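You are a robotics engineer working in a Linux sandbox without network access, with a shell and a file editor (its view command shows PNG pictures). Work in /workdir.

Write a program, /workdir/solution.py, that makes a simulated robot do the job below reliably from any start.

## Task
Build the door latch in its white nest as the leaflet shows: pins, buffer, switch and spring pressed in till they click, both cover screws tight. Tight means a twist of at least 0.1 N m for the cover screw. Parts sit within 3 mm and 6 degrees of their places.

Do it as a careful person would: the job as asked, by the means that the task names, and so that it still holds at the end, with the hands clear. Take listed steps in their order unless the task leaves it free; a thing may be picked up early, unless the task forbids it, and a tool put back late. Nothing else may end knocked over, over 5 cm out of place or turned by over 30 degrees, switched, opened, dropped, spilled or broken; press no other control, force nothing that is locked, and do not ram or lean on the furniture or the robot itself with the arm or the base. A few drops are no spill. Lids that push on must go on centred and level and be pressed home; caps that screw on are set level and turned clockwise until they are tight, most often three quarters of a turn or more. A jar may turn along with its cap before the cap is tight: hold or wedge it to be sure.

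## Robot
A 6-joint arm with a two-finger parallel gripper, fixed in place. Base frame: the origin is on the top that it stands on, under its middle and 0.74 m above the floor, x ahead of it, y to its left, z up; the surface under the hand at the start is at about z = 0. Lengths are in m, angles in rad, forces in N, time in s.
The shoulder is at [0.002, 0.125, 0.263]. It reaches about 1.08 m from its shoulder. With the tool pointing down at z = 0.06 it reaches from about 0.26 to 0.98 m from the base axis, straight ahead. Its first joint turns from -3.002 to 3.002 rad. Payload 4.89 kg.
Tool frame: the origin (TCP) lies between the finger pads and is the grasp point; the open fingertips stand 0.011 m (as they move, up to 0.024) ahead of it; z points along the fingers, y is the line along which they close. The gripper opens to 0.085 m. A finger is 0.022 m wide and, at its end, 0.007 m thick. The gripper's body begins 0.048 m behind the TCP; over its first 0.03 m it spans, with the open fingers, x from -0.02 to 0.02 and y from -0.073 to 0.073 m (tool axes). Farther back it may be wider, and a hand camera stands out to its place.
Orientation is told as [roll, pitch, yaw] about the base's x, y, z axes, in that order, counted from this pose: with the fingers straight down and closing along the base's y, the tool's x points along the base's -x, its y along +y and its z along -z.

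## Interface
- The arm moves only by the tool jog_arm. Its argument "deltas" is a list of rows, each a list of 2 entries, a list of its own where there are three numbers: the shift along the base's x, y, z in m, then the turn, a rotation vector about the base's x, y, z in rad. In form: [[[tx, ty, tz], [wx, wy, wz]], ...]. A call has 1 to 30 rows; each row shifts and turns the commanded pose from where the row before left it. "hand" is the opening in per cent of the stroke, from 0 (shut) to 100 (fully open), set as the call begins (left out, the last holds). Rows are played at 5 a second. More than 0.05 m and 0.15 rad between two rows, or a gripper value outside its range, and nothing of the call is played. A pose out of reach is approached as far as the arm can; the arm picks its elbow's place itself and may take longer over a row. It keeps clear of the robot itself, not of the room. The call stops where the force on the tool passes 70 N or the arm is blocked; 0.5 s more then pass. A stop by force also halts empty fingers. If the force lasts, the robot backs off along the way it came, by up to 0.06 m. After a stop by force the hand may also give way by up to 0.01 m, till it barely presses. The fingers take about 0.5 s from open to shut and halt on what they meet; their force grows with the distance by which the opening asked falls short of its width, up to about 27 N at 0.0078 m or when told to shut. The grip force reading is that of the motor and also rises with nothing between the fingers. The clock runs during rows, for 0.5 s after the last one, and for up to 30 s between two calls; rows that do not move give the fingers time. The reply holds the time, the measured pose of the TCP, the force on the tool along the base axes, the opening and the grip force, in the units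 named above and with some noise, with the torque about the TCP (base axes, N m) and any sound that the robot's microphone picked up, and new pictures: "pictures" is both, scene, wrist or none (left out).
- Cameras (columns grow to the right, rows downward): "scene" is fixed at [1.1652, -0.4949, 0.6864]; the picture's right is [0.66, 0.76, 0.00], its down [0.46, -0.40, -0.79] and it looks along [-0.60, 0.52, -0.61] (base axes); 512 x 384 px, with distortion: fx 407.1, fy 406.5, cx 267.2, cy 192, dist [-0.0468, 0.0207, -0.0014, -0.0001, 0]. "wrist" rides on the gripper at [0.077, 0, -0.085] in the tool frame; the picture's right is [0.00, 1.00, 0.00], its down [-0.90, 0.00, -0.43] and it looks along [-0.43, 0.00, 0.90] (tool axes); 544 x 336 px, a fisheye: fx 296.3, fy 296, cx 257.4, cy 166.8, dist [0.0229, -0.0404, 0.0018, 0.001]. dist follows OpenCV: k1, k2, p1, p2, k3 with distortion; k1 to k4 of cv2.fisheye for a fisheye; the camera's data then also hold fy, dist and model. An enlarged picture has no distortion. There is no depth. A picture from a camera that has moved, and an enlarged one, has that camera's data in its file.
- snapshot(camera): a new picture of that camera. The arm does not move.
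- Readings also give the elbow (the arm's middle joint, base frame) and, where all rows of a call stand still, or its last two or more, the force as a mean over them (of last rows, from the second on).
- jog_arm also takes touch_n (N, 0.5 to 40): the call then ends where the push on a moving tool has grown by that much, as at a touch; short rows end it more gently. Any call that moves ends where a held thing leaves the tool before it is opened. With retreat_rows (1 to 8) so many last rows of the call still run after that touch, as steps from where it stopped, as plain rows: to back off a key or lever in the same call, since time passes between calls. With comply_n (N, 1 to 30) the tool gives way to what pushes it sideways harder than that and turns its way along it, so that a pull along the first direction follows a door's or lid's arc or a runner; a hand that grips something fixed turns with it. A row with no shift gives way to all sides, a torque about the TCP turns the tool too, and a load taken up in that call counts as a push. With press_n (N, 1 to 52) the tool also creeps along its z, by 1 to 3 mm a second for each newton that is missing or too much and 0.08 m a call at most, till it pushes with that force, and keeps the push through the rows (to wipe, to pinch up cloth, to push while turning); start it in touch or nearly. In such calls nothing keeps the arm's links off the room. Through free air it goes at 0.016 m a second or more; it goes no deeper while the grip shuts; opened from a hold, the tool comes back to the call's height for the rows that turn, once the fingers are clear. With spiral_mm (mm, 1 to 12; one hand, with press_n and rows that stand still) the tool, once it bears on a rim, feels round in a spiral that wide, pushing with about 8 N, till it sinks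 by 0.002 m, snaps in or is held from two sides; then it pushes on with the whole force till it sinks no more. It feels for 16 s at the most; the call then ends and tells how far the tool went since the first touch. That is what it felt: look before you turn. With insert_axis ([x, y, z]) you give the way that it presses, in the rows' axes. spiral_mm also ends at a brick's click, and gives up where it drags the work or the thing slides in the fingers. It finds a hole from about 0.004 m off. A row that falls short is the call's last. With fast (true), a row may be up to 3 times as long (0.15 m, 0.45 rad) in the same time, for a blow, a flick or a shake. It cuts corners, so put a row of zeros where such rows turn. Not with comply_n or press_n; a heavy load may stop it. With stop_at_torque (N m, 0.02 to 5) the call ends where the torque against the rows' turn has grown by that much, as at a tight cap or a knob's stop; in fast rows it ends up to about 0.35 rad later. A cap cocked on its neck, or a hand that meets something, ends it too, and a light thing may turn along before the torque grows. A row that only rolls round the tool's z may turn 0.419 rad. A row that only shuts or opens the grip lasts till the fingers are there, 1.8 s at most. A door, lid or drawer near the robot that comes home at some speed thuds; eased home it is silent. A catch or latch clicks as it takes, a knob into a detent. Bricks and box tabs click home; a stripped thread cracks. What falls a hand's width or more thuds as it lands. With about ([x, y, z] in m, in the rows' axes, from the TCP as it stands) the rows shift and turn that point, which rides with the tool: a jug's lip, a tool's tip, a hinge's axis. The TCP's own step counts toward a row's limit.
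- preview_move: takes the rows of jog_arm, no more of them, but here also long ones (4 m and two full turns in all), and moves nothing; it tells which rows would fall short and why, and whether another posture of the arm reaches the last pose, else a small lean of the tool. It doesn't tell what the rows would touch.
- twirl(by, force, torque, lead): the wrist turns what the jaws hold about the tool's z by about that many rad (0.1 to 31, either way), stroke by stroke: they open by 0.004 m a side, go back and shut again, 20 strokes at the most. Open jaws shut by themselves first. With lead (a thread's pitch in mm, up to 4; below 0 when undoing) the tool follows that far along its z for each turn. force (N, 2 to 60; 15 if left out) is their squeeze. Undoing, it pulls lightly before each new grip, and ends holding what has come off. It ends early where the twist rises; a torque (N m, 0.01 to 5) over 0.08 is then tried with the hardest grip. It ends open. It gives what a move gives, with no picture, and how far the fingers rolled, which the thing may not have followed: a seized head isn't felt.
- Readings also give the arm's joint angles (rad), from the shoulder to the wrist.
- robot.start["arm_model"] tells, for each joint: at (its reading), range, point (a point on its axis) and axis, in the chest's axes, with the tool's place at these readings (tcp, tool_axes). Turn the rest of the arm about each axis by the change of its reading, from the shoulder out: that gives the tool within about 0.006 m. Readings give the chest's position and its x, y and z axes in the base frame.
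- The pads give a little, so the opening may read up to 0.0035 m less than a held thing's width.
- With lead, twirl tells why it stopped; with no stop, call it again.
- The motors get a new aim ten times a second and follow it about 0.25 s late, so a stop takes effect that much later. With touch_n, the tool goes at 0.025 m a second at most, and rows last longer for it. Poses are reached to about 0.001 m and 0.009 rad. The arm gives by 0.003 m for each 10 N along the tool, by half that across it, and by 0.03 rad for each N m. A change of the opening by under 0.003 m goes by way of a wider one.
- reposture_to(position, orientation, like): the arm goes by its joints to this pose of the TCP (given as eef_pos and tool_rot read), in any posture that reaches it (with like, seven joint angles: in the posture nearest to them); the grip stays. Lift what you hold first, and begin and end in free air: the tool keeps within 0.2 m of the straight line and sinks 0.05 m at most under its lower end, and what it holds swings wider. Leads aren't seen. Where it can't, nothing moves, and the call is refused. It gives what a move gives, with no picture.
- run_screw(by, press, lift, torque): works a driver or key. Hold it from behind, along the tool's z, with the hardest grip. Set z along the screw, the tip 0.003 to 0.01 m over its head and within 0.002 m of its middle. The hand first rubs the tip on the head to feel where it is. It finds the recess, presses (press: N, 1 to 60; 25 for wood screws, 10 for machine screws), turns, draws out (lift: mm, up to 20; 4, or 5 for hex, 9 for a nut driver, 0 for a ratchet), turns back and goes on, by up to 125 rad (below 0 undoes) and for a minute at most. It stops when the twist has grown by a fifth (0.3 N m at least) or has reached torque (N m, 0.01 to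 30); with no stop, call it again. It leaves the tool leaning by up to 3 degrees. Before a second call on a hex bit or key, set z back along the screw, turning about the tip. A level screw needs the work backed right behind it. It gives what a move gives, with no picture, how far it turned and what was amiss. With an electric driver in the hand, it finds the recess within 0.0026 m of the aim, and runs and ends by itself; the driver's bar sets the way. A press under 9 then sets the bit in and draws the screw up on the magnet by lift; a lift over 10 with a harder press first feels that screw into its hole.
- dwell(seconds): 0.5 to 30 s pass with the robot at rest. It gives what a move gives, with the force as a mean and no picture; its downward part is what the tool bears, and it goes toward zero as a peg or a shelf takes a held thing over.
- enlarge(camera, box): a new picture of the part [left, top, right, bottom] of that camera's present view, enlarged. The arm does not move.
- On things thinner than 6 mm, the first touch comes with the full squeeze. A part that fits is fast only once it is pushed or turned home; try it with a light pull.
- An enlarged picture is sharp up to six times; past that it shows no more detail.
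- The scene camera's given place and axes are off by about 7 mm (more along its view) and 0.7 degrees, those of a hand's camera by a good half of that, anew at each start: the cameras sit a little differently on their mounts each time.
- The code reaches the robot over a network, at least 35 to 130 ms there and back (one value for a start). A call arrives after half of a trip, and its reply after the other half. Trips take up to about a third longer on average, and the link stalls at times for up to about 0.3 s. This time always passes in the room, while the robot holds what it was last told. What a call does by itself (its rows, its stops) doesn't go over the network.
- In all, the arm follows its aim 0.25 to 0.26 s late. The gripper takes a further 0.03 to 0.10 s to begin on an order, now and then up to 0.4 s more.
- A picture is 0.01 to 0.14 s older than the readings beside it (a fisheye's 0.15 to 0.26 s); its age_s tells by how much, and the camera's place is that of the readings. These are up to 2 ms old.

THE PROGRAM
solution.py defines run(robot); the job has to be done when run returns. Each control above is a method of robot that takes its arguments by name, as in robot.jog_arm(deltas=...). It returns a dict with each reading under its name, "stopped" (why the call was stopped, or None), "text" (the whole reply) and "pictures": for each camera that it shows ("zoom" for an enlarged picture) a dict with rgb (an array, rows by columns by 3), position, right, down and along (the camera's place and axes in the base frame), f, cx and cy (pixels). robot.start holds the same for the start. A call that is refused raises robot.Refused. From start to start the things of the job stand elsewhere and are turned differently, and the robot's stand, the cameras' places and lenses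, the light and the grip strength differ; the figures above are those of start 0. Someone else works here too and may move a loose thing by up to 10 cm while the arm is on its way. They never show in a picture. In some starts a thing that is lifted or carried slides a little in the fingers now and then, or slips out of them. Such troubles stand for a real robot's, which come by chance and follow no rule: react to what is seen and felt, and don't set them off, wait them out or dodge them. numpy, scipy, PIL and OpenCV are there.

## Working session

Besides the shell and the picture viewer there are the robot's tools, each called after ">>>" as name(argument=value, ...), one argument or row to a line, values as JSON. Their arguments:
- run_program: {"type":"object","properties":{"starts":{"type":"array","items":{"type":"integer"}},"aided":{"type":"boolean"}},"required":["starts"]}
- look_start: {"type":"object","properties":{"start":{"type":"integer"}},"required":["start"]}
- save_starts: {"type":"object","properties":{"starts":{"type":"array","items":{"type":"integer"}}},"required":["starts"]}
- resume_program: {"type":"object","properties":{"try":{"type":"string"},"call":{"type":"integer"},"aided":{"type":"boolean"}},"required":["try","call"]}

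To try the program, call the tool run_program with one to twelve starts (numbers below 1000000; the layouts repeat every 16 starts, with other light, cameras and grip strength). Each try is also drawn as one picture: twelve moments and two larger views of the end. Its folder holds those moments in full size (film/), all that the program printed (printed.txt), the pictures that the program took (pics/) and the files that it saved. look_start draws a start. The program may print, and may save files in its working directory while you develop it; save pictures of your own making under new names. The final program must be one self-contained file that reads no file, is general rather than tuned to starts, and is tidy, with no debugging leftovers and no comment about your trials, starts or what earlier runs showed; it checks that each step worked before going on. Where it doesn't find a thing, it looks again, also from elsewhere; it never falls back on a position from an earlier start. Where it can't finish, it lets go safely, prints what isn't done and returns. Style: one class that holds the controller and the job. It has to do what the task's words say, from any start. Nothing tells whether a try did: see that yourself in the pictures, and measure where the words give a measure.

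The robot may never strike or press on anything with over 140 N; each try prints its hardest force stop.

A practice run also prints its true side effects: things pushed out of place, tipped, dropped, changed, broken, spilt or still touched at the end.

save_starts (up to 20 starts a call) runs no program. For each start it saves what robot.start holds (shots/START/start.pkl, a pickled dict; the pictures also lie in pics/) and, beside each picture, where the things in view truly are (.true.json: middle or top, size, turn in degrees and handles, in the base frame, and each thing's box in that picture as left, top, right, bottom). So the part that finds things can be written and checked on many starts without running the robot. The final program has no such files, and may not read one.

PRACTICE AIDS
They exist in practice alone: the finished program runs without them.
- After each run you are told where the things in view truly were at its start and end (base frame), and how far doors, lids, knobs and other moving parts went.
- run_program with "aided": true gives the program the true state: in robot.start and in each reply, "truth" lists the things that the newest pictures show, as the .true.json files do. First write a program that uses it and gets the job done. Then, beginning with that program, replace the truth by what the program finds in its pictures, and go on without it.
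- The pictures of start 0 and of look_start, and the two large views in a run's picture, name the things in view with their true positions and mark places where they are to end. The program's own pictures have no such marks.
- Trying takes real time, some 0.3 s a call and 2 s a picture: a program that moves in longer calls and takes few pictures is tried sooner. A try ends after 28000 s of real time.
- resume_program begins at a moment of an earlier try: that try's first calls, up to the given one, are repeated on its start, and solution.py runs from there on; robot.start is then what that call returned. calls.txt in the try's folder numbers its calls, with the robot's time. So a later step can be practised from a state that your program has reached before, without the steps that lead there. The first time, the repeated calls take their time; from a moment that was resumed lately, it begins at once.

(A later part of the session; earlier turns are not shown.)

```bash
cd /workdir; sed -n 1,480p src/ctrl.py
```

```text
from parts import *

STILL, DOWN = [[0, 0, 0], [0, 0, 0]], [0, 0, -1]
ON_TABLE, LEANING = (3, 3, 0.05, 1e-4, 1e-4, 0.1), (4, 4, 4, 0.25, 0.25, 0.15)
WHOLE_TABLE = [(x * side, 125 * side - 15) for side in (1, -1) for x in (-330, -110, 110, 330)]
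TIGHT = 0.22
MARGINS = {"leaflet": 9, "tool": 6, "stand": 5, "tray": 1.5, "nest": 0.8}


class Unfinished(Exception):
    """A step that could not be done."""


class Slipped(Exception):
    """The fingers have lost what they held."""


class LatchBuilder:
    """Drives the arm and builds the latch."""

    def __init__(self, robot):
        self.robot = robot
        self.shapes = kit_shapes()
        self.rests = {kind: resting_poses(self.shapes[kind]) for kind in GRIPS}
        self.clicked, self.lost = False, None
        self.note(robot.start)
        self.measure_arm(robot.start)
        self.hand_picture = make_view(robot.start["pictures"]["wrist"])
        self.given_mount = inv(self.tool) @ self.hand_picture.cam
        self.mount = self.given_mount.copy()
        self.opening = STROKE
        self.grey = None
        self.fixed = {"stand": self.thing("stand", np.eye(4))}
        self.loose, self.built, self.held = [], [], None

    def thing(self, kind, where, agreement=1.0):
        return Bag(kind=kind, shape=self.shapes[kind], where=where, agreement=agreement, sure=False)

    # ----- readings and kinematics -----

    def note(self, reply):
        """Takes the readings of a reply over."""
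        self.reply = reply
        self.tool = pose(np.array(reply["eef_pos"]) * 1000)
        self.tool[:3, :3] = Rotation.from_euler("xyz", reply["tool_rot"]).as_matrix() @ FINGERS_DOWN[:3, :3]
        self.force = np.array(reply["ft_force"], float)
        self.width = reply["width"] * 1000
        self.clicked |= any(sound in reply.get("heard", "") for sound in ("snap", "click"))
        return reply

    def measure_arm(self, start):
        """The lengths of the arm's links, from its model."""
        model = start["arm_model"]
        points = np.array(model["point"]) * 1000 + np.array(start["chest position"]) * 1000
        tcp = (np.array(model["tcp"]) + start["chest position"]) * 1000
        side, out, down = np.array(model["axis"][1]), -np.array(model["axis"][5]), np.array(model["axis"][6])

        def across(v):
            return np.linalg.norm(v - (v @ side) * side)

        self.arm = Bag(foot=points[0], offset=(points[6] - points[0]) @ side, upper=across(points[3] - points[1]),
                       fore=across(points[4] - points[3]), wrist=(points[6] - points[4]) @ out,
                       hand=(tcp - points[4]) @ down)

    def posture(self, tool):
        """The arm, elbow up, with its tool at this pose; None where it does not reach."""
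        arm = self.arm
        wrist = tool[:3, 3] - arm.hand * tool[:3, 2]
        radius = np.linalg.norm((wrist - arm.foot)[:2])
        if radius < arm.offset + 20:
            return None
        swing = heading(wrist - arm.foot) - np.arcsin(arm.offset / radius)
        out, side = np.array([np.cos(swing), np.sin(swing), 0]), np.array([-np.sin(swing), np.cos(swing), 0])
        link = unit(np.cross(tool[:3, 2], side))
        knuckle = wrist - arm.wrist * link
        r, h = (knuckle - arm.foot) @ out, knuckle[2] - arm.foot[2]
        span = np.hypot(r, h)
        if not (r > 0 and 165 < span < arm.upper + arm.fore - 8):
            return None
        rise = np.arctan2(h, r) + np.arccos((arm.upper ** 2 + span ** 2 - arm.fore ** 2) / (2 * arm.upper * span))
        elbow = arm.foot + arm.upper * (np.cos(rise) * out + np.sin(rise) * UP)
        if np.linalg.norm(elbow[:2] - POLE) < 130:
            return None
        roll = np.arctan2(np.cross(-link, tool[:3, 0]) @ tool[:3, 2], -link @ tool[:3, 0])
        shift = arm.offset * side
        links = ((wrist, knuckle), (knuckle, knuckle - shift), (knuckle - shift, elbow), (elbow + shift, arm.foot + shift))
        return Bag(roll=roll, span=span, links=links, skew=abs(tool[:3, 2] @ side))

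    # ----- keeping clear -----

    def obstacles(self, without=None, near=None):
        """Points (x, y, z, margin) on all known things: all of them, and those of the tall things."""
        clouds = []
        for thing in [*self.fixed.values(), *self.built, *self.loose]:
            if thing is not without:
                cloud = apply(thing.where, thing.shape.cloud)
                clouds.append(np.column_stack([cloud, np.full(len(cloud), MARGINS.get(thing.kind, 0.0))]))
        points = np.vstack(clouds)
        away = np.zeros(len(points)) if near is None else np.linalg.norm(points[:, :2] - near[:2], axis=1)
        rough = points[(points[:, 2] > 60) | (np.arange(len(points)) % 7 == 0)]
        return Bag(fine=points[away < 60] if near is not None else rough, rough=rough[rough[:, 2] > 8],
                   tall=points[(points[:, 2] > 60) & (points[:, 3] > MARGINS["stand"])])

    def clearance(self, tool, boxes, obstacles, least=-99.0):
        """How far the hand and arm stay from the table and the obstacles; it stops looking below `least`."""
        arm = self.posture(tool)
        if arm is None or abs(arm.roll) > 2.95 or arm.skew > 0.9:
            return -99.0
        up = tool[2, :3]
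        gap = min(tool[2, 3] + np.minimum(up * low, up * high)[[0, 2]].sum() - abs(up[1]) * high[1] + 1 - 2 * margin
                  for low, high, margin in boxes)
        for points, group in ((obstacles.fine, boxes[:2]), (obstacles.rough, boxes[2:])):
            if gap < least:
                return gap
            local = points.copy()
            local[:, :3] = (points[:, :3] - tool[:3, 3]) @ tool[:3, :3]
            local[:, 1] = np.abs(local[:, 1])
            local = local[(local[:, 1] < 100) & (np.abs(local[:, 0]) < 130)]
            gap = min([gap] + [box_gap(local, low, high) - margin for low, high, margin in group])
        if gap < least:
            return gap
        return min([gap] + [min(line_gap(obstacles.tall, a, b), a[2], b[2]) - 58 for a, b in arm.links])

    def hazard(self, tool, boxes, obstacles):
        """What speaks against a pose of the tool; infinite where it is out of reach or touches something."""
        gap = self.clearance(tool, boxes, obstacles, 0.4)
        if gap < 0.4:
            return np.inf
        arm = self.posture(tool)
        return (4 * np.exp(-gap / 1.2) + 3 * angle_between(tool[:3, 2], -UP) + 0.1 * abs(arm.roll)
                + 2 * max(abs(arm.roll) - 2.5, 0) + max(arm.span - 785, 185 - arm.span, 0) / 20)

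    # ----- moving -----

    def jog(self, goals, settle=0, **options):
        """Plays a list of tool poses, each within one row's limits of the one before; False if it was stopped."""
        rows, last = [], self.tool
        for goal in goals:
            rows.append([((goal[:3, 3] - last[:3, 3]) / 1000).tolist(), rotvec(goal @ inv(last)).tolist()])
            last = goal
        rows += [STILL] * settle
        for first in range(0, len(rows), 30):
            self.note(self.robot.jog_arm(deltas=rows[first:first + 30], hand=self.opening / STROKE * 100, **options))
            if self.held and self.width < 1.5:
                under = self.tool @ self.held.where
                self.held, self.lost = None, flat(*under[:2, 3], self.floors(under[:3, 3])[0], heading(under[:3, 0]))
                raise Slipped
            if self.reply["stopped"] or "out of reach" in self.reply["text"]:
                return False
        return True

    @staticmethod
    def line(start, goal, step=48.0):
        """Poses along the straight way from start to goal."""
        shift, turn = goal[:3, 3] - start[:3, 3], rotvec(goal @ inv(start))
        count = int(np.ceil(max(np.linalg.norm(shift) / step, np.linalg.norm(turn) / 0.145, 1)))
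        return [shifted(turned(start, turn * k / count, start[:3, 3]), shift * k / count) for k in range(1, count + 1)]

    def arc(self, start, goal):
        """Poses from start to goal that swing round the robot's foot and keep the wrist within its range."""
        foot = self.arm.foot * (1, 1, 0)
        ends = []
        for tool in (start, goal):
            state = self.posture(tool)
            roll = state.roll if state else self.reply["joint angles"][-1]
            azimuth = heading(tool[:3, 3] - foot)
            local = flat(0, 0, 0, -azimuth) @ shifted(tool, -foot) @ flat(0, 0, 0, -roll)
            ends.append((azimuth, roll, local))
        (a0, r0, l0), (a1, r1, l1) = ends
        shift, turn = l1[:3, 3] - l0[:3, 3], rotvec(l1 @ inv(l0))
        for count in itertools.count(max(1, int(abs(r1 - r0 - a1 + a0) / 0.2))):
            goals = [shifted(flat(0, 0, 0, a0 + (a1 - a0) * s) @ shifted(turned(l0, turn * s, l0[:3, 3]), shift * s)
                             @ flat(0, 0, 0, r0 + (r1 - r0) * s), foot) for s in np.linspace(0, 1, count + 1)]
            if all(len(self.line(a, b)) == 1 for a, b in zip(goals, goals[1:])):
                return goals[1:]

    def raised(self, tool, height):
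        """The pose lifted to at least this height, and drawn into the arm's reach."""
        tool = shifted(tool, (0, 0, max(height - tool[2, 3], 0)))
        outward = (tool[:3, 3] - self.arm.foot) * (1, 1, 0)
        step = unit(outward) * (10 if np.linalg.norm(outward) < 450 else -10)
        for _ in range(25):
            if self.posture(tool):
                break
            tool = shifted(tool, step)
        return tool

    def boxes(self):
        """The boxes round the hand as it is, and round what it holds."""
        if not self.held:
            return hand_boxes(min(self.opening, self.width), max(self.opening, self.width))
        corners = apply(self.held.where, self.held.shape.hull)
        corners[:, 1] = np.abs(corners[:, 1])
        return hand_boxes(self.width, self.width) + [(corners.min(0) * (1, 0, 1), corners.max(0), 0)]

    def route(self, goal):
        """The lowest way to a pose that keeps clear of everything; None if there is none."""
        obstacles, boxes = self.obstacles(), self.boxes()
        wanted = min(14, *(self.clearance(end, boxes, obstacles) - 1 for end in (self.tool, goal)))
        for height in (0, 80, 100, 150, 220, 290, 360):
            first, last = self.raised(self.tool, height), self.raised(goal, height)
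            path = self.line(self.tool, first) + [first] + self.arc(first, last) + [last] + self.line(last, goal)
            if all(self.clearance(between, boxes, obstacles, wanted) >= wanted
                   for a, b in zip([self.tool] + path, path) for between in self.line(a, b, 20)):
                return path
        return None

    def travel(self, goal):
        """Goes to a pose through free air; False if it does not get there."""
        path = self.route(goal)
        return bool(path) and self.jog(path, settle=2)

    def move(self, goal, tolerance=0.7):
        """Goes straight to a pose till the fingertips, or what they hold, are within the tolerance on each axis."""
        point = self.held.where[:3, 3] if self.held else (0, 0, tip_reach(self.opening))
        for _ in range(14):
            error = np.abs(apply(goal, point) - apply(self.tool, point))
            if np.all(error < tolerance) and np.linalg.norm(rotvec(goal @ inv(self.tool))) < 0.02:
                break
            if not self.jog(self.line(self.tool, goal, 5), 2, touch_n=6):
                return False
        return True

    def feel(self, goal, force, step=2.5):
        """Goes gently towards a pose till it meets a force; True if it met none."""
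        return self.jog(self.line(self.tool, goal, step), 2, touch_n=force)

    def press(self, force, rows=5, **options):
        self.jog([], rows, press_n=force, insert_axis=DOWN, **options)

    def rise(self, height=40):
        self.jog(self.line(self.tool, self.raised(shifted(self.tool, height * UP), 0), 12), settle=2)

    def set_opening(self, opening):
        self.opening = float(np.clip(opening, 0, STROKE))
        self.jog([], settle=3)

    # ----- looking -----

    def look(self, points, margin=8.0):
        """An enlarged picture of the hand camera that holds these points."""
        self.hand_picture.cam = self.tool @ self.mount
        uv = project(self.hand_picture, np.array(points))
        pad = margin * pixels_per_mm(self.hand_picture, np.mean(points, 0))
        h, w = self.hand_picture.rgb.shape[:2]
        half = np.clip(np.ptp(uv, axis=0).max() / 2 + pad, 40, h / 2 - 1)
        centre = np.clip((uv.min(0) + uv.max(0)) / 2, half, (w - 1 - half, h - 1 - half))
        box = np.round(np.r_[centre - half, centre + half]).astype(int).tolist()
        view = make_view(self.robot.enlarge(camera="wrist", box=box)["pictures"]["zoom"])
        view.tool = view.cam @ inv(self.given_mount)
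        view.tool[:3, 3] = self.tool[:3, 3]
        view.cam = view.tool @ self.mount
        view.tone = None if self.grey is None else tones(view, self.grey)
        opening = self.held.width if self.held else self.width
        view.screens = [(self.shapes["finger"], view.tool @ flat(0, 0, 0, side) @ flat(0, opening / 2, tip_reach(opening))
                         @ LEAFLET_UP) for side in (0, np.pi)]
        return view

    def aim(self, target, distance, azimuth, tilt, rise=0.1, aside=0.0):
        """The tool's pose from which the camera sees a point `tilt` off the vertical, `rise` above its middle."""
        along = self.mount[:3, 2]
        squint = np.arctan2(-along[0], along[2]) - rise
        tool = flat(0, 0, 0, azimuth) @ pose(turn=(0, squint - tilt, 0)) @ FINGERS_DOWN
        ray = np.array([np.cos(azimuth) * np.sin(tilt), np.sin(azimuth) * np.sin(tilt), -np.cos(tilt)])
        return shifted(tool, np.asarray(target) - distance * ray - apply(tool, self.mount[:3, 3]) + aside * tool[:3, 1])

    def go_to_see(self, target, distance, tilts=(0.35, 0.1, 0.6, 0.85), azimuth=None, avoid=(), **aiming):
        """Brings the camera to where it has a free view of a point, from another side than the views to avoid."""
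        obstacles, boxes = self.obstacles(), self.boxes()
        outward = heading(target - self.arm.foot)
        options = []
        for rank, tilt in enumerate(tilts):
            for side in outward + np.radians(np.arange(-180, 180, 20)):
                tool = self.aim(target, distance, side, tilt, **aiming)
                eye = apply(tool, self.mount[:3, 3])
                if self.clearance(tool, boxes, obstacles, 15) < 15:
                    continue
                arm = self.posture(tool)
                cost = rank + max(arm.span - 770, 260 - arm.span, 0) / 30 + 0.3 * abs(arm.roll)
                cost += 0 if azimuth is None else 2 * abs(wrap(side - azimuth))
                cost += 5 * sum(max(0.55 - angle_between(eye - target, view.cam[:3, 3] - target), 0) * 4 for view in avoid)
                cost += 10 * (line_gap(obstacles.rough, eye, target + 45 * unit(eye - target)) < 10)
                options.append((cost, tool))
        return any(self.travel(tool) for _, tool in sorted(options, key=lambda option: option[0])[:6])

    # ----- finding the fixed things -----

    def maps(self, views, hue):
        return [(view, likeness(tones(view, table_colour([view]) if view.tool is None else self.grey), hue))
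                for view in views]

    def find_nest(self):
        """Finds the nest in the scene camera's picture, and then from above."""
        scene = make_view(self.robot.start["pictures"]["scene"])
        for _ in range(3):
            rough = locate(self.maps([scene], None), patch(70, 47, NEST_TOP), rim(98, 75, NEST_TOP), self.arm.foot,
                           1100, 8, np.radians(np.arange(0, 180, 7.5)))[1][:3, 3]
            self.jog(self.line(self.tool, self.raised(self.tool, 340)))
            if self.go_to_see(rough, 440, (0.05, 0.25, 0.45), rise=0.2):
                view = self.look([rough], 130)
                found = [fit(self.shapes["nest"], where, [view], (3, 3, 8, 1e-4, 1e-4, 0.1), (4, 3, 2, 1.5, 1))
                         for _, where in match(self.shapes["nest"], spun(np.eye(4), 120), [view], rough, 70, 1.5)[:6]]
                best = max(found, key=lambda item: item.agreement)
                if best.agreement > 0.5:
                    self.fixed["nest"] = self.thing("nest", shifted(best.where, (0, 0, -best.where[2, 3])))
                    return scene, view
            scene = make_view(self.robot.snapshot(camera="scene")["pictures"]["scene"])
        raise Unfinished("the nest was not found")

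    def overview(self, spots):
        """Pictures from high above of these places in the nest's frame."""
        views = []
        for spot in spots:
            centre = apply(self.fixed["nest"].where, (*spot, 0))
            if self.go_to_see(centre, 450, (0.05, 0.2, 0.35, 0.5), rise=0.2):
                views.append(self.look([centre], 160))
        return views

    def find_furniture(self, views):
        """Finds the leaflet, the tray and the screwdriver in its block, all of which the arm must spare."""
        nest, close = self.fixed["nest"].where, [view for view in views if view.tool is not None]

        def sheet(half, foot):
            return np.array([(x, z * 135 / 265 - 96.5, z) for z in range(40, 250, 40) for x in (-half, half)]
                            + [(x, foot * 135 / 265 - 96.5, max(foot, 0)) for x in np.linspace(-half, half, 14)])

        found = {}
        paper = [(view, cv2.morphologyEx(white, cv2.MORPH_CLOSE, np.ones((int(view.f[0] / 15),) * 2, np.uint8)))
                 for view, white in self.maps(views, None)]
        score, where = locate(paper, sheet(203, 8), sheet(222, -24), nest[:3, 3], 600, 5, np.radians(np.arange(0, 360, 2)))
        found["leaflet"] = score, [where @ LEAFLET_UP]
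        score, where = locate(self.maps(close, HUES["tray"]), patch(78, 38, TRAY_TOP), rim(92, 52, TRAY_TOP),
                              nest[:3, 3], 500, 4, np.radians(np.arange(0, 180, 5)))
        found["tray"] = score, [where, where @ flat(0, 0, 0, np.pi)]
        score, where = locate(self.maps(views, HUES["tool"]), np.vstack([patch(15, 15, z) for z in (130, 170, 210)]),
                              rim(34, 34, 170), nest[:3, 3], 600, 5, [0])
        where = locate(self.maps(close, HUES["block"]), rim(46, 29, 69), rim(62, 44, 70), where[:3, 3], 25, 2.5,
                       np.radians(np.arange(0, 180, 4)))[1]
        found["tool"] = score, [where]
        for kind, (score, poses) in found.items():
            if score > 0.2:
                fits = [fit(self.shapes[kind], where, close, (9, 9, 1e-3, 1e-5, 1e-5, 0.06), (12, 8, 6, 4, 3, 2, 1.5))
                        for where in poses]
                self.fixed[kind] = self.thing(kind, max(fits, key=lambda item: item.agreement).where)

    def calibrate(self, views):
        """Looks at the nest from several sides and works out its pose and how the camera really sits."""
        nest = self.fixed["nest"]
        centre = apply(nest.where, (0, 0, NEST_TOP))
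        outward, close = heading(centre - self.arm.foot), []
        for azimuth, aside, tilt in ((-1.5, 0, 0.35), (0, 95, 0.3), (0, -95, 0.3), (1.5, 0, 0.55)):
            if self.go_to_see(centre, 230, (tilt, 0.15), outward + azimuth, aside=aside):
                close.append(self.look(apply(nest.where, rim(78, 55, NEST_TOP)), 6))
        best, dice = None, np.random.default_rng(0)
        for attempt in range(24):
            guess = self.given_mount @ pose(dice.normal(0, 5, 3) * (attempt > 1))
            found = fit_with_camera(nest.shape, nest.where @ flat(0, 0, 0, np.pi * attempt), views + close, guess,
                                    self.given_mount, (30, 30, 0.2, 1e-5, 1e-5, 0.3))
            best = max(best or found, found, key=lambda item: item.agreement)
            if attempt > 2 and attempt % 2 and best.agreement > 0.8:
                break
        if len(close) < 3 or best.agreement < 0.6:
            raise Unfinished("the nest was not seen well enough")
        nest.where, self.mount = best.where, best.mount
        for view in views + close:
            self.remount(view)

    def remount(self, view):
        view.cam = view.tool @ self.mount

    # ----- finding the parts -----

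    def mask(self, view, things):
        """Takes the pixels of these things, and of the fingers, out of a picture's free part."""
        taken = [silhouette(view, shape, where, 3) for shape, where in view.screens]
        for thing in things:
            if thing.kind in ("nest", "tray") or thing.kind == "frame" and any(thing is t for t in self.built):
                taken.append(drawn_edges(view, thing.shape, thing.where, 3.5))
            else:
                taken.append(silhouette(view, thing.shape, thing.where, 3 + MARGINS.get(thing.kind, 0)))
        view.free = 1 - np.any(taken, 0).astype(np.float32)

    def floors(self, centre, reach=5):
        """The heights of the surfaces that a thing near this point may lie on."""
        points = plan_grid(pose(centre), reach, reach, reach / 2).reshape(-1, 3)
        levels = np.zeros(len(points))
        for thing in [*self.fixed.values(), *self.built]:
            if thing.kind not in ("leaflet", "stand"):
                levels = np.maximum(levels, thing.where[2, 3] + top_of(thing.shape, apply(inv(thing.where), points)))
        heights, counts = np.unique(levels.round(1), return_counts=True)
        return heights[counts > 2] if counts.max() > 2 else heights[:1]

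    def colour_share(self, kind, views, where):
        """How well the colour at a pose suits a kind of part."""
        shares = []
        for view in views:
            tone = view.tone[silhouette(view, self.shapes[kind], where, 0)][None]
            if tone.size:
                if kind in HUES:
                    shares.append(min(3 * likeness(tone, HUES[kind]).mean(), 1))
                else:
                    grey = np.interp(np.linalg.norm(tone[..., 1:], axis=2), (0.12, 0.22), (1, 0))
                    shade = {"buffer": (1, 0), "claw": (1, 0.7), "pin": (0.6, 1), "screw": (0.6, 1)}.get(kind, (1, 1))
                    shares.append((grey * np.interp(tone[..., 0], (-0.7, -0.4), shade)).mean())
        return np.mean(shares) if shares else 0.0

    def best_fit(self, kind, poses, views, slack=ON_TABLE):
        """The best of the fits that begin at these poses, as a thing."""
        others = [(thing.shape, thing.where) for thing in self.fixed.values() if thing.kind in ("nest", "tray")]
        fits = [fit(self.shapes[kind], where, views, slack, (2, 1.5, 1, 0.7, 0.5), others=others) for where in poses]
        for item in fits:
            item.evidence += 5 * (item.where[2, 2] > 0.95)
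        best = max(fits, key=lambda item: item.evidence)
        thing = self.thing(kind, best.where, best.agreement * min(1, 0.3 + self.colour_share(kind, views, best.where)))
        thing.evidence = best.evidence
        thing.sure = thing.agreement > 0.55 and any(np.linalg.norm((view.cam - best.where)[:3, 3]) < 300 for view in views)
        return thing

    def likeliest(self, kind, poses, views):
        """The best fit of a part that lies level; near other things, where that fits badly, of one that leans."""
        thing = self.best_fit(kind, poses, views)
        middle = apply(thing.where, thing.shape.middle)
        top = self.floors(middle, thing.shape.radius + 5)[-1]
        if thing.agreement < 0.7 and top > 0 and len(views) > 1:
            ray = (views[0].cam[:3, 3] - middle) / (views[0].cam[2, 3] - middle[2])
            poses = [shifted(thing.where, (height - thing.where[2, 3]) * ray) for height in np.arange(0, top + 9, 5)] + poses
            leaning = self.best_fit(kind, poses, views, LEANING)
            thing = leaning if leaning.agreement > thing.agreement + 0.1 else thing
        return thing

    def recognise(self, kind, views, centre):
        """The likeliest pose of a small part near a point."""
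        shape, poses = self.shapes[kind], []
        step = float(np.clip(1.6 / pixels_per_mm(views[0], centre), 0.4, 0.8))
        for floor in self.floors(centre):
            for rank, rest in enumerate(self.rests[kind]):
                count = 1 if shape.round and abs(rest[2, 2]) > 0.99 else 24
                found = match(shape, spun(shifted(rest, (0, 0, floor)), count), views, centre, shape.radius * 0.8, step)
                poses += [(score * (1 if rank else 1.2), where) for score, where in found[:2]]
        poses = [where for _, where in sorted(poses, key=lambda item: -item[0])[:6]]
        poses += [where for where in self.sockets(kind) if np.linalg.norm(where[:2, 3] - centre[:2]) < 10]
        return self.likeliest(kind, poses, views)

    def sockets(self, kind):
        """The poses in which a round part can stand in a hole of the tray."""
        if "tray" not in self.fixed or kind not in SHANKS:
            return []
        radius, length = SHANKS[kind]
        holes = [(x, y, TRAY_TOP) for x, y, bore in TRAY_HOLES if bore > radius]
        holes += [(*p, BUSH_TOP) for p in BUSHES if kind == "screw"]
        return [self.fixed["tray"].where @ flat(x, y, top - length) for x, y, top in holes]

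    def covering(self, views, point, margin):
        """The views that show a point, and all within `margin` mm of it."""
        return [view for view in views
                if in_picture(view, project(view, point), margin * pixels_per_mm(view, point))
                and sample(view.open, project(view, point)[None, None])[0, 0] > 0.5]

    def update(self, views, large):
        """Brings the list of loose parts up to date with these pictures; `large` are the large kinds to look for."""
        for view in views:
            view.tone = tones(view, self.grey)
            self.mask(view, [thing for thing in self.fixed.values() if thing.kind not in ("nest", "tray")])
            view.open = view.free
        spots, kept = [], []
        for thing in self.loose:
            middle = apply(thing.where, thing.shape.middle)
            seeing = self.covering(views, middle, 0.6 * thing.shape.radius)
            if not seeing:
                kept.append(thing)
            elif thing.kind in SMALL:
                spots.append((0.059, middle))
            else:
                kept += [t for t in [self.likeliest(thing.kind, [thing.where], seeing)] if t.agreement > 0.5]
        self.loose = kept
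        for kind in large:
            if not any(thing.kind == kind for thing in self.loose):
                self.spot_large(kind, views)
        for view in views:
            self.mask(view, [*self.fixed.values(), *self.built, *self.loose])
```

```bash
cd /workdir; sed -n 481,1020p src/ctrl.py
```

```text
            spots += [(strength, on_plane(view, pixel, 12)) for strength, pixel in busy_spots(view)]
        spots += [(0.05, where[:3, 3]) for where in self.sockets("screw")]
        self.spot_small(sorted(spots, key=lambda spot: -spot[0]), views)

    def spot_large(self, kind, views):
        """Looks for a large part all over the pictures."""
        shape, found = self.shapes[kind], []
        for view in views:
            self.mask(view, [*self.fixed.values(), *self.built, *self.loose])
            centre = on_plane(view, np.array(view.rgb.shape[1::-1]) / 2, 0)
            span = 0.6 * len(view.rgb) / pixels_per_mm(view, centre)
            found += match(shape, spun(np.eye(4), int(shape.radius * 1.4)), [view], centre, span, 1.8, FACES[kind])[:1]
        fits = [self.likeliest(kind, [where], seeing) for _, where in sorted(found, key=lambda item: -item[0])[:4]
                for seeing in [self.covering(views, apply(where, shape.middle), 0)] if seeing]
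        self.loose += sorted((thing for thing in fits if thing.agreement > 0.45), key=lambda thing: -thing.agreement)[:1]

    def spot_small(self, spots, views):
        """Tries the small kinds of part at each of these (strength, place); a strong spot is kept in any case."""
        tried = []
        for strength, centre in spots:
            seeing = self.covering(views, centre, 5)
            if not seeing or len(tried) > 30 or any(np.linalg.norm((centre - other)[:2]) < 5 for other in tried):
                continue
            if any(line_gap(np.c_[apply(thing.where, thing.shape.cloud), np.zeros(len(thing.shape.cloud))],
                            centre * (1, 1, 0), centre + 30 * UP) < 4 for thing in self.loose):
                continue
            tried.append(centre)
            kinds = [kind for kind in SMALL if self.colour_share(kind, seeing, flat(*centre[:2])) > 0.3]
            found = [thing for thing in (self.recognise(kind, seeing, centre) for kind in kinds)
                     if thing.agreement > (0.3 if strength > 0.06 else 0.6)]
            if found:
                thing = max(found, key=lambda item: item.evidence + 30 * (item.kind in HUES))
                if all(self.apart(thing, other) for other in self.loose + self.built):
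                    self.loose.append(thing)

    @staticmethod
    def apart(thing, other):
        """Whether two things take up different room."""
        points = (thing.shape.cloud + thing.shape.centre) / 2
        return inside(other.shape, apply(inv(other.where) @ thing.where, points)).mean() < 0.1

    def survey(self):
        """Finds the nest, the furniture and the parts."""
        scene, top = self.find_nest()
        views = [top] + self.overview(WHOLE_TABLE)
        self.grey = table_colour(views)
        self.find_furniture(views + [scene])
        self.calibrate([top])
        for view in views:
            self.remount(view)
        self.find_furniture(views + [scene])
        self.update(views, FACES)

    def search(self, kind, near, effort):
        """Looks for a part that is not where it was: first round that place, then over ever more of the table."""
        if effort == 0 and near is not None:
            x, y = apply(inv(self.fixed["nest"].where), near)[:2]
            spots = [(x, y)]
        else:
            xs, ys = ((-330, -110, 110, 330), (110, -140)) if effort < 2 else ((-440, -220, 0, 220, 440), (190, -30, -250))
            spots = [(x * (-1) ** row, y) for row, y in enumerate(ys) for x in xs]
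        self.update(self.overview(spots), [kind] if kind in FACES else [])

    def find(self, kind):
        """A loose part of this kind, seen from close by."""
        effort, near = 0, None
        if self.lost is not None:
            self.loose.append(self.thing(kind, self.lost, 3))
            self.lost = None
        for _ in range(14):
            options = [thing for thing in self.loose if thing.kind == kind
                       or {kind, thing.kind} == {"pin", "screw"} and not thing.sure]
            if not options:
                if effort == 3:
                    break
                self.search(kind, near, effort)
                effort += 1
                continue
            guess = max(options, key=lambda thing: thing.agreement + thing.sure + 0.3 * (thing.kind == kind))
            centre, radius, views = apply(guess.where, guess.shape.middle), guess.shape.radius, []
            for _ in range(2 if kind in SMALL or self.floors(centre, radius)[-1] > 0 else 1):
                if self.go_to_see(centre, 175 + radius, avoid=views):
                    views.append(self.look([centre], radius + (20 if guess.agreement < 3 else 35)))
            self.loose = [thing for thing in self.loose if views or thing is not guess]
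            self.update(views, [kind] if kind in FACES else [])
            here = [thing for thing in self.loose if np.linalg.norm(apply(thing.where, thing.shape.middle) - centre) < 15]
            for thing in here:
                if thing.kind == kind and thing.sure:
                    return thing
            self.loose = [thing for thing in self.loose if thing.sure or not any(thing is other for other in here)]
            near = centre if guess.kind == kind and guess.agreement > 0.55 else near
        raise Unfinished(f"no {kind} was found")

    # ----- taking and carrying -----

    def plan(self, part, targets, options, short=0.0):
        """The best of these holds with which the part can be picked up and brought to one of the target poses.

        Where the fingers have no room there, they may stop `short` above it."""
        spins = spun(np.eye(4), 24 if part.shape.round else 1)
        own = np.column_stack([part.shape.cloud, np.zeros(len(part.shape.cloud))])
        best = Bag(cost=np.inf)
        rooms = {}

        def hazard(tool, boxes):
            key = tuple((apply(tool, (0, 0, 15))[:2] / 25).round())
            if key not in rooms:
                rooms[key] = self.obstacles(part, np.array(key) * 25)
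            return self.hazard(tool, boxes, rooms[key])

        for hold in options:
            if hold.cost > best.cost - 1:
                break
            tools = [tool for tool in (part.where @ spin @ hold.tool for spin in spins)
                     if tool[2, 2] < -0.3 and abs(tool[2, 1]) < 0.4]
            if not tools:
                continue
            local = np.column_stack([apply(inv(hold.tool), own[:, :3]), own[:, 3]])
            local[:, 1] = np.abs(local[:, 1])
            if any(box_gap(local, low, high) < 0.6 for low, high, _ in hand_boxes(hold.width + 2, hold.width + 6)):
                continue
            cost, spare, pick = min(((hazard(tool, hand_boxes(hold.width, hold.width + spare)) + (spare < 9) * 0.6, spare, tool)
                                     for tool in tools for spare in (9, 5)), key=lambda item: item[0])
            if hold.cost + cost < best.cost:
                boxes = hand_boxes(hold.width, hold.width + hold.spare)
                more, target = min(((hazard(shifted(target, height * UP) @ hold.tool, boxes) + 1.5 * (height > 0), target)
                                    for target in targets for height in {0, short}), key=lambda item: item[0])
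                if hold.cost + cost + more < best.cost:
                    best = Bag(cost=hold.cost + cost + more, hold=hold, pick=pick, opening=hold.width + spare, target=target)
        return best if best.cost < np.inf else None

    def pick(self, part, plan):
        """Takes a last look at the part, grips it and lifts it; True if it is in the hand."""
        self.opening = plan.opening
        if not self.travel(self.raised(shifted(plan.pick, 42 * UP), 0)):
            return False
        seen = self.best_fit(part.kind, [part.where], [self.look(apply(part.where, part.shape.hull))], (1, 1, *ON_TABLE[2:]))
        if seen.agreement < 0.45:
            return False
        grasp = seen.where @ inv(part.where) @ plan.pick
        if part.shape.round and abs(part.where[2, 2]) > 0.99:
            grasp = shifted(plan.pick, (seen.where - part.where)[:3, 3])
        if not (self.move(shifted(grasp, 28 * UP), 2) and self.close_on(part.kind, grasp, plan.hold)):
            self.rise()
            return False
        self.loose = [thing for thing in self.loose if thing is not part]
        self.rise(36)
        return True

    def close_on(self, kind, grasp, hold):
        """Lowers the open fingers round a thing and shuts them; True if they hold something of the right width."""
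        opening = self.opening
        if not (self.feel(grasp, 4, 5) and self.move(grasp, (0.6, 0.6, 0.45))) and (self.tool - grasp)[2, 3] > 1.3:
            return False
        if hold.width > 5:
            self.set_opening(hold.width - 1.5)
        self.set_opening(0)
        if self.width < 2 or abs(self.width - hold.width) > hold.slack:
            self.set_opening(opening)
            return False
        miss = (inv(self.tool) @ grasp)[:3, 3] * (1, 0, 1)
        self.held = Bag(kind=kind, shape=self.shapes[kind], where=shifted(inv(hold.tool), miss), width=hold.width,
                        spare=hold.spare, origin=grasp @ inv(hold.tool))
        return True

    def look_at_hold(self, gauged=False):
        """Finds how the thing sits in the fingers, in which it may have slid or swung."""
        held = self.held
        view = self.look(apply(self.tool @ held.where, held.shape.points), 10)
        fits = []
        pads = (0, 0, tip_reach(held.width) - 5)
        tilts = np.arange(-2, 3) * min(0.14, 5 / held.shape.radius)
        for tilt, slide in [(0, 0), *itertools.product(tilts, (0,) if gauged else (-3, 0, 2, 4, 6, 9))]:
            guess = shifted(turned(held.where, (0, tilt, 0), pads), slide * -self.tool[2, :3])
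            fits.append(fit(held.shape, view.tool @ guess, [view], (1, 0.3, 0.15 if gauged or not fits else 1, 0.015, 0.04, 0.015),
                            (1.5, 1, 0.7, 0.5, 0.5), view.tool))
        found = max(fits, key=lambda item: item.agreement + 0.1 * (item is fits[0]))
        if found.agreement > 0.4:
            held.where = inv(view.tool) @ found.where
        return found.agreement

    def carrying(self, target, height):
        """The tool's pose that holds the thing this high over its target."""
        return shifted(target, height * UP) @ inv(self.held.where)

    def height_over(self, target):
        return (self.tool @ self.held.where)[2, 3] - target[2, 3]

    def release(self):
        """Lets go and draws the hand up."""
        opening, self.lost, self.held = self.width + self.held.spare, self.tool @ self.held.where, None
        self.set_opening(opening)
        self.rise()

    def set_down(self, targets):
        """Sets the held part down at the handiest of these poses on the table, or else on whatever is under it."""
        obstacles, boxes = self.obstacles(), hand_boxes(self.width, self.width + self.held.spare)
        for target in sorted(targets, key=lambda where: self.hazard(self.carrying(where, 2), boxes, obstacles))[:3]:
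            if self.travel(self.carrying(target, 20)):
                break
        self.feel(shifted(self.tool, -(apply(self.tool @ self.held.where, self.held.shape.hull)[:, 2].min() + 6) * UP), 3)
        self.release()

    def free_spot(self, part=None):
        """A place on the table with room all round and in easy reach."""
        spots = plan_grid(self.fixed["nest"].where @ flat(0, -30), 270, 150, 30).reshape(-1, 3)
        taken = np.vstack([apply(thing.where, thing.shape.cloud[::5]) for thing in [*self.fixed.values(), *self.loose]
                           if thing is not part])
        room = cKDTree(taken[:, :2]).query(spots[:, :2])[0]
        return spots[np.argmax(np.minimum(room, 130) - np.abs(np.linalg.norm(spots, axis=1) - 550) / 6)]

    def laid_out(self, shape, attitude, spot):
        """Poses in which a shape, turned like this, touches the table at a spot; if it lies, its top is to the robot."""
        poses = [shifted(where, (*(spot - apply(where, shape.middle))[:2], -apply(where, shape.hull)[:, 2].min()))
                 for where in spun(attitude, 12)]
        return [where for where in poses if abs(where[2, 2]) > 0.9 or abs(wrap(heading(where[:3, 2]) - heading(-spot))) < 0.8]

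    def put_aside(self):
        """Sets the held part down in the open, as it lay before."""
        self.rise()
        self.set_down(self.laid_out(self.held.shape, self.held.origin, self.free_spot()))

    def restage(self, part):
        """Moves a part that cannot go to its place as it lies into the open, and sets it as upright as can be."""
        spot, shape = self.free_spot(part), part.shape
        least = part.where[2, 2] + (0.1 if np.linalg.norm(apply(part.where, shape.middle) - spot) < 50 else -0.3)
        ways = [(rest, holds(part.kind)) for rest in self.rests[part.kind][shape.round:] if rest[2, 2] > least]
        if least > part.where[2, 2]:
            axis = unit(np.cross(part.where[:3, 2] + 0.01 * part.where[:3, 1], UP))
            ways += [(pose(turn=angle * axis) @ part.where, rough_holds(part)) for angle in (1.5, 1.1)]
        for attitude, options in ways + [(part.where, rough_holds(part))]:
            targets = [where @ spin for where in self.laid_out(shape, attitude, spot)
                       for spin in spun(np.eye(4), 4 if shape.round else 1)]
            plan = self.plan(part, targets, options)
            if plan:
                if self.pick(part, plan):
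                    self.set_down([plan.target])
                return
        raise Unfinished(f"the {part.kind} cannot be gripped where it lies")

    # ----- building -----

    def lower(self, step, target):
        """Carries the held part over its place and presses it down gently; True if its guide has taken it."""
        for _ in range(3):
            if not self.travel(self.carrying(target, step.entry + 14)):
                return False
            self.look_at_hold()
            if abs(self.width - self.held.width) > 2.5 or angle_between((self.tool @ self.held.where)[:3, 2], UP) > 0.25:
                return False
            tolerance = 0.4 if step.kind in SMALL else 0.9
            if self.move(self.carrying(target, step.entry + 2.5), (tolerance, tolerance, 1.2)):
                self.press(step.push, 3 + int(step.entry / 3))
                if not self.clicked and self.height_over(target) > step.taken:
                    self.press(7, 3, spiral_mm=2.5)
                if self.clicked or self.height_over(target) < step.taken:
                    return True
            self.rise(step.entry + 14 - self.height_over(target))
        return False

    def free_turn(self, target):
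        """The longest clockwise turn that the hand is free to give the held thing: its first pose and its angle."""
        obstacles = self.obstacles(near=target[:3, 3])
        boxes = hand_boxes(self.held.width, self.held.width + self.held.spare)
        spins = [target @ spin for spin in spun(np.eye(4), 24)][::-1]
        free = [self.clearance(self.carrying(spin, 0), boxes, obstacles) > 0.4 for spin in spins]
        runs = [list(itertools.takewhile(lambda k: free[k % 24], range(first, first + 19))) for first in range(24)]
        run = max(runs, key=len) or [23]
        return spins[run[0]], np.radians(15) * (len(run) - 1)

    def helix(self, start, angle, step, lead=0.0):
        """The tool's poses as the held thing turns clockwise about its own foot, and sinks by `lead` in a turn."""
        foot = (start @ self.held.where)[:3, 3]
        return [shifted(turned(start, -part * UP, foot), -part / (2 * np.pi) * lead * UP)
                for part in np.linspace(0, angle, int(abs(angle) / step) + 2)[1:]]

    def press_home(self, part, step):
        """Presses on a part with the fingertips; gives how far it stands above its place."""
        self.opening = step.straddle
        boxes = hand_boxes(step.straddle, step.straddle)
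        top = apply(part.where, step.top) + tip_reach(step.straddle) * UP
        obstacles = self.obstacles(part, top)
        tool = max((shifted(spin, top) for spin in spun(FINGERS_DOWN, 24)),
                   key=lambda tool: min(self.clearance(tool, boxes, obstacles), 3) - np.linalg.norm(rotvec(tool @ inv(self.tool))) / 9)
        if not self.travel(shifted(tool, 32 * UP)):
            return np.inf
        self.move(shifted(tool, 14 * UP))
        self.feel(shifted(tool, -3 * UP), 4)
        self.press(15 if step.clicks else 6, 6)
        excess = self.tool[2, 3] - tool[2, 3]
        self.rise()
        return excess

    def inspect(self, kind, target, heights):
        """Looks for a part on its guide, at about these heights over its place; gives its pose, or None."""
        shape, others = self.shapes[kind], [(thing.shape, thing.where) for thing in self.built]
        guesses = [shifted(target, height * UP) @ flat(0, 0, 0, turn)
                   for height in heights for turn in ((0,) if shape.round else (0, 0.1, -0.1))]
        views = [self.look(apply(target, shape.hull), 10)]
        while True:
            fits = [fit(shape, where, views, (0.5, 0.5, 1, 0.02, 0.02, 1e-3 if shape.round else 0.06), others=others)
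                    for where in guesses]
            found = max(fits, key=lambda item: item.agreement + 0.04 * (item is fits[0]))
            off = inv(target) @ found.where
            seen = found.agreement > 0.5 and np.linalg.norm(off[:2, 3]) < 2.5
            if seen and abs(heading(off[:3, 0])) < 0.04 or len(views) == 3 or not self.go_to_see(
                    apply(target, shape.middle), 175 + shape.radius, (0.35, 0.1), avoid=views):
                return found.where if seen else None
            views.append(self.look(apply(target, shape.hull), 10))

    def sits(self, step, target, home):
        """Checks a part that has been let go at its place, and presses it home unless it is known to be there."""
        part = self.thing(step.kind, target)
        for presses in range(3):
            where = self.inspect(step.kind, target, (0,) if home else np.arange(0, step.taken + 4, 2))
            if where is None and not (step.clicks and self.clicked):
                return False
            self.lost = target if where is None else where
            turn = 0 if part.shape.round else heading((inv(target) @ self.lost)[:3, 0])
            if abs(turn) > np.radians(5) and not self.clicked:
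                return False
            if home or step.kind == "screw":
                part.where, self.lost = target @ flat(0, 0, 0, turn), None
                self.built.append(part)
                return True
            home = presses < 2 and (abs(self.press_home(part, step)) < (0.7 if step.clicks else 1.2) or self.clicked)
        return False

    def set_in(self, step, target):
        """Sets the held part into its place and makes sure that it sits; True if it does."""
        self.clicked = False
        target, span = self.free_turn(target) if step.kind == "screw" else (target, 0)
        try:
            if not self.lower(step, target):
                self.put_aside()
                return False
            if span:
                self.jog(self.helix(self.tool, span, 0.145), 2, press_n=3, insert_axis=DOWN)
            elif step.clicks and step.kind != "switch" and not self.clicked:
                self.press(10)
            home = self.clicked if step.clicks else self.height_over(target) < 1
            self.release()
        except Slipped:
            self.rise()
            if np.linalg.norm((self.lost - target)[:2, 3]) > 8:
                return False
            home = self.clicked
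        return self.sits(step, shifted(target, -span / (2 * np.pi) * PITCH * UP), home)

    def install(self, step):
        """Does one step of the leaflet, and begins it again wherever the part gets away."""
        seat = self.fixed["nest"].where @ flat(0, 0, NEST_TOP) @ step.seat
        if step.kind == "lever":
            seat[:3, :3] = self.built[-1].where[:3, :3]
        options = switch_holds() if step.kind == "switch" else [hold for hold in holds(step.kind) if hold.tool[2, 2] < 0]
        for attempt in range(12):
            part = self.find(step.kind)
            plan = self.plan(part, [seat @ spin for spin in spun(np.eye(4), 24 if part.shape.round else 1)], options, step.short)
            try:
                if plan is None:
                    self.restage(part)
                elif self.pick(part, plan) and self.set_in(step, plan.target):
                    return
                elif attempt % 3 == 2 and len(options) > 4:
                    options = [hold for hold in options if np.linalg.norm(rotvec(inv(hold.tool) @ plan.hold.tool)) > 0.1]
            except Slipped:
                self.rise()
        raise Unfinished(f"the {step.kind} would not go in")

    # ----- the screwdriver -----

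    def find_block(self):
        """Finds the screwdriver's block from close by; gives the screwdriver's pose in it."""
        for _ in range(3):
            stand, views = self.fixed.get("tool"), []
            for _ in range(2 if stand else 0):
                if self.go_to_see(apply(stand.where, (0, 0, 60)), 380, (0.6, 0.4, 0.8), avoid=views):
                    views.append(self.look(apply(stand.where, self.shapes["block"].hull), 15))
                    driver = views[-1].tool @ self.held.where if self.held else stand.where @ flat(0, 0, TIP_IN_BLOCK)
                    views[-1].screens.append((self.shapes["driver"], driver))
            if views:
                found = fit(self.shapes["block"], stand.where, views, (4, 4, 1e-3, 1e-5, 1e-5, 0.05), (8, 6, 4, 3, 2, 1.5, 1, 1))
                if found.agreement > 0.55:
                    stand.where = found.where
                    return found.where @ flat(0, 0, TIP_IN_BLOCK)
            self.find_furniture(self.overview(WHOLE_TABLE) + [make_view(self.robot.snapshot(camera="scene")["pictures"]["scene"])])
        raise Unfinished("the screwdriver's block was not found")

    def take_driver(self):
        """Draws the screwdriver out of its block."""
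        for _ in range(4):
            rest = self.find_block()
            obstacles = self.obstacles(self.fixed["tool"], rest[:3, 3])
            cost, hold = min(((hold.cost + sum(self.hazard(shifted(rest, height * UP) @ hold.tool, hand_boxes(42, 66), obstacles)
                                               for height in (0, 72)), hold) for hold in driver_holds()), key=lambda item: item[0])
            if cost == np.inf:
                break
            self.opening = hold.width + 22
            grasp = rest @ hold.tool
            with contextlib.suppress(Slipped):
                if self.travel(shifted(grasp, 70 * UP)) and self.close_on("driver", grasp, hold):
                    self.held.spare = 20
                    self.jog(self.line(self.tool, shifted(self.tool, 70 * UP), 9), 2)
                    self.rise(15)
                    self.fixed["tool"].shape = self.shapes["block"]
                    return
            self.rise(70)
        raise Unfinished("the screwdriver could not be taken")

    def return_driver(self):
        """Stands the screwdriver in its block again."""
        for _ in range(4):
            block = self.find_block()
            rest = max((block @ spin for spin in spun(np.eye(4), 2)), key=lambda where: where[:3, 0] @ self.held.origin[:3, 0])
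            if not self.travel(self.raised(self.carrying(rest, BLOCK_TOP + 15), 0)):
                continue
            self.look_at_hold()
            self.move(self.carrying(rest, BLOCK_TOP), (1, 1, 2))
            stands = not self.feel(self.carrying(rest, -6), 5, 5)
            if self.height_over(rest) > 20:
                self.press(7, 3, spiral_mm=6)
                stands = not self.feel(self.carrying(rest, -6), 5, 5)
            if stands and self.height_over(rest) < 20:
                self.release()
                self.rise(30)
                self.fixed["tool"].shape = self.shapes["tool"]
                return
            self.rise(BLOCK_TOP + 15 - self.height_over(rest))
        raise Unfinished("the screwdriver would not go back into its block")

    def gauge_tip(self, spot):
        """Finds where the bit's tip is, by a touch on a flat place and a look."""
        if not self.travel(self.carrying(spot, 30)):
            raise Unfinished("the screwdriver could not be brought to the latch")
        self.look_at_hold()
        self.feel(self.carrying(spot, -12), 3)
        self.press(5, 3)
        self.held.where = inv(self.tool) @ shifted(self.tool @ self.held.where, -self.height_over(spot) * UP)
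        self.rise(24)
        self.look_at_hold(gauged=True)

    def twist(self):
        """The torque, in N m, with which the screw holds against the bit."""
        lever = (self.tool @ self.held.where - self.tool)[:3, 3] / 1000
        return self.reply["torque"][2] - np.cross(lever, self.force)[2]

    def swept(self, first):
        """How far the held thing has turned clockwise from a pose."""
        return (0.3 - heading((inv(first) @ self.tool @ self.held.where)[:3, 0])) % (2 * np.pi) - 0.3

    def engage(self, first, level):
        """Sets the bit into the screw's recess, where its tip should come to `level`; gives the height that it has."""
        for attempt in range(4):
            self.move(self.carrying(first, level + RECESS + 2.5), (0.7, 0.7, 1.5))
            self.press(7, 4)
            if attempt % 2 and self.height_over(first) > level + 1.4:
                self.press(7, 3, spiral_mm=2.5)
            height = self.height_over(first)
            if height < level + 1.4:
                break
            self.rise(6)
        return height

    def stroke(self, first, span):
        """Turns the screw that the bit bears on till `span` past its first pose; True once it is tight."""
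        if self.jog(self.helix(self.tool, span, 0.3, PITCH), fast=True, stop_at_torque=0.1):
            return False
        for _ in range(int((span + 0.1 - self.swept(first)) / 0.14)):
            self.jog(self.helix(self.tool, 0.14, 0.145), 3, press_n=12, insert_axis=DOWN)
            if self.twist() > TIGHT:
                return True
        return False

    def drive(self, screw):
        """Runs a screw down with the bit, stroke by stroke of the wrist, till it is tight."""
        latch = self.fixed["nest"].where @ flat(0, 0, NEST_TOP)
        head = flat(*screw.where[:2, 3], latch[2, 3] + HEAD_TOP)
        inward = 16 * unit((latch - head)[:3, 3] @ latch[:3, 0] * latch[:3, 0])
        level = apply(screw.where, (0, 0, 16))[2] - head[2, 3] - RECESS
        for _ in range(6):
            first, span = self.free_turn(head)
            span = (span + 0.01) // (np.pi / 2) * np.pi / 2
            if not span:
                break
            self.gauge_tip(shifted(first, inward + (COVER_TOP - HEAD_TOP) * UP))
            for count in range(int(60 / span)):
                height = self.engage(first, level)
                if not max(level - 1.4 if count else -9, -RECESS - 1.2) < height < level + 1.4:
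                    level += (height > level and not count) * 1.0
                    break
                if self.stroke(first, span):
                    self.rise(30)
                    if height > 2 - RECESS:
                        raise Unfinished("a screw jams before its head is down")
                    screw.where = shifted(head, -16 * UP)
                    return
                level = max(height - span / (2 * np.pi) * PITCH, -RECESS)
                lifted = shifted(self.tool, 8 * UP)
                self.jog([lifted] * 2 + self.helix(lifted, -self.swept(first), 0.4), 1, fast=True)
            self.rise(30)
        raise Unfinished("a screw could not be tightened")

    def tighten_screws(self):
        self.take_driver()
        try:
            for screw in self.built[-2:]:
                self.drive(screw)
            self.return_driver()
        except Slipped:
            raise Unfinished("the screwdriver slipped out of the hand") from None

    # ----- the job -----

    def finish(self):
        """Puts away whatever is in the hand and draws the arm clear."""
        with contextlib.suppress(Slipped):
            if self.held and self.held.kind == "driver":
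                self.rise()
                self.return_driver()
            elif self.held:
                self.put_aside()
        self.rise(60)

    def build(self):
        jobs = [("finding the parts", self.survey),
                *[(f"setting in the {step.kind}", functools.partial(self.install, step)) for step in STEPS],
                ("tightening the screws", self.tighten_screws), ("clearing away", self.finish)]
        while jobs:
            try:
                jobs[0][1]()
            except (Unfinished, self.robot.Refused) as trouble:
                print(f"Stopped, as {trouble}. Not done: {', '.join(name for name, _ in jobs)}.")
                with contextlib.suppress(Unfinished, self.robot.Refused):
                    self.finish()
                return
            jobs.pop(0)
        print("The latch is built and both screws are tight.")
```

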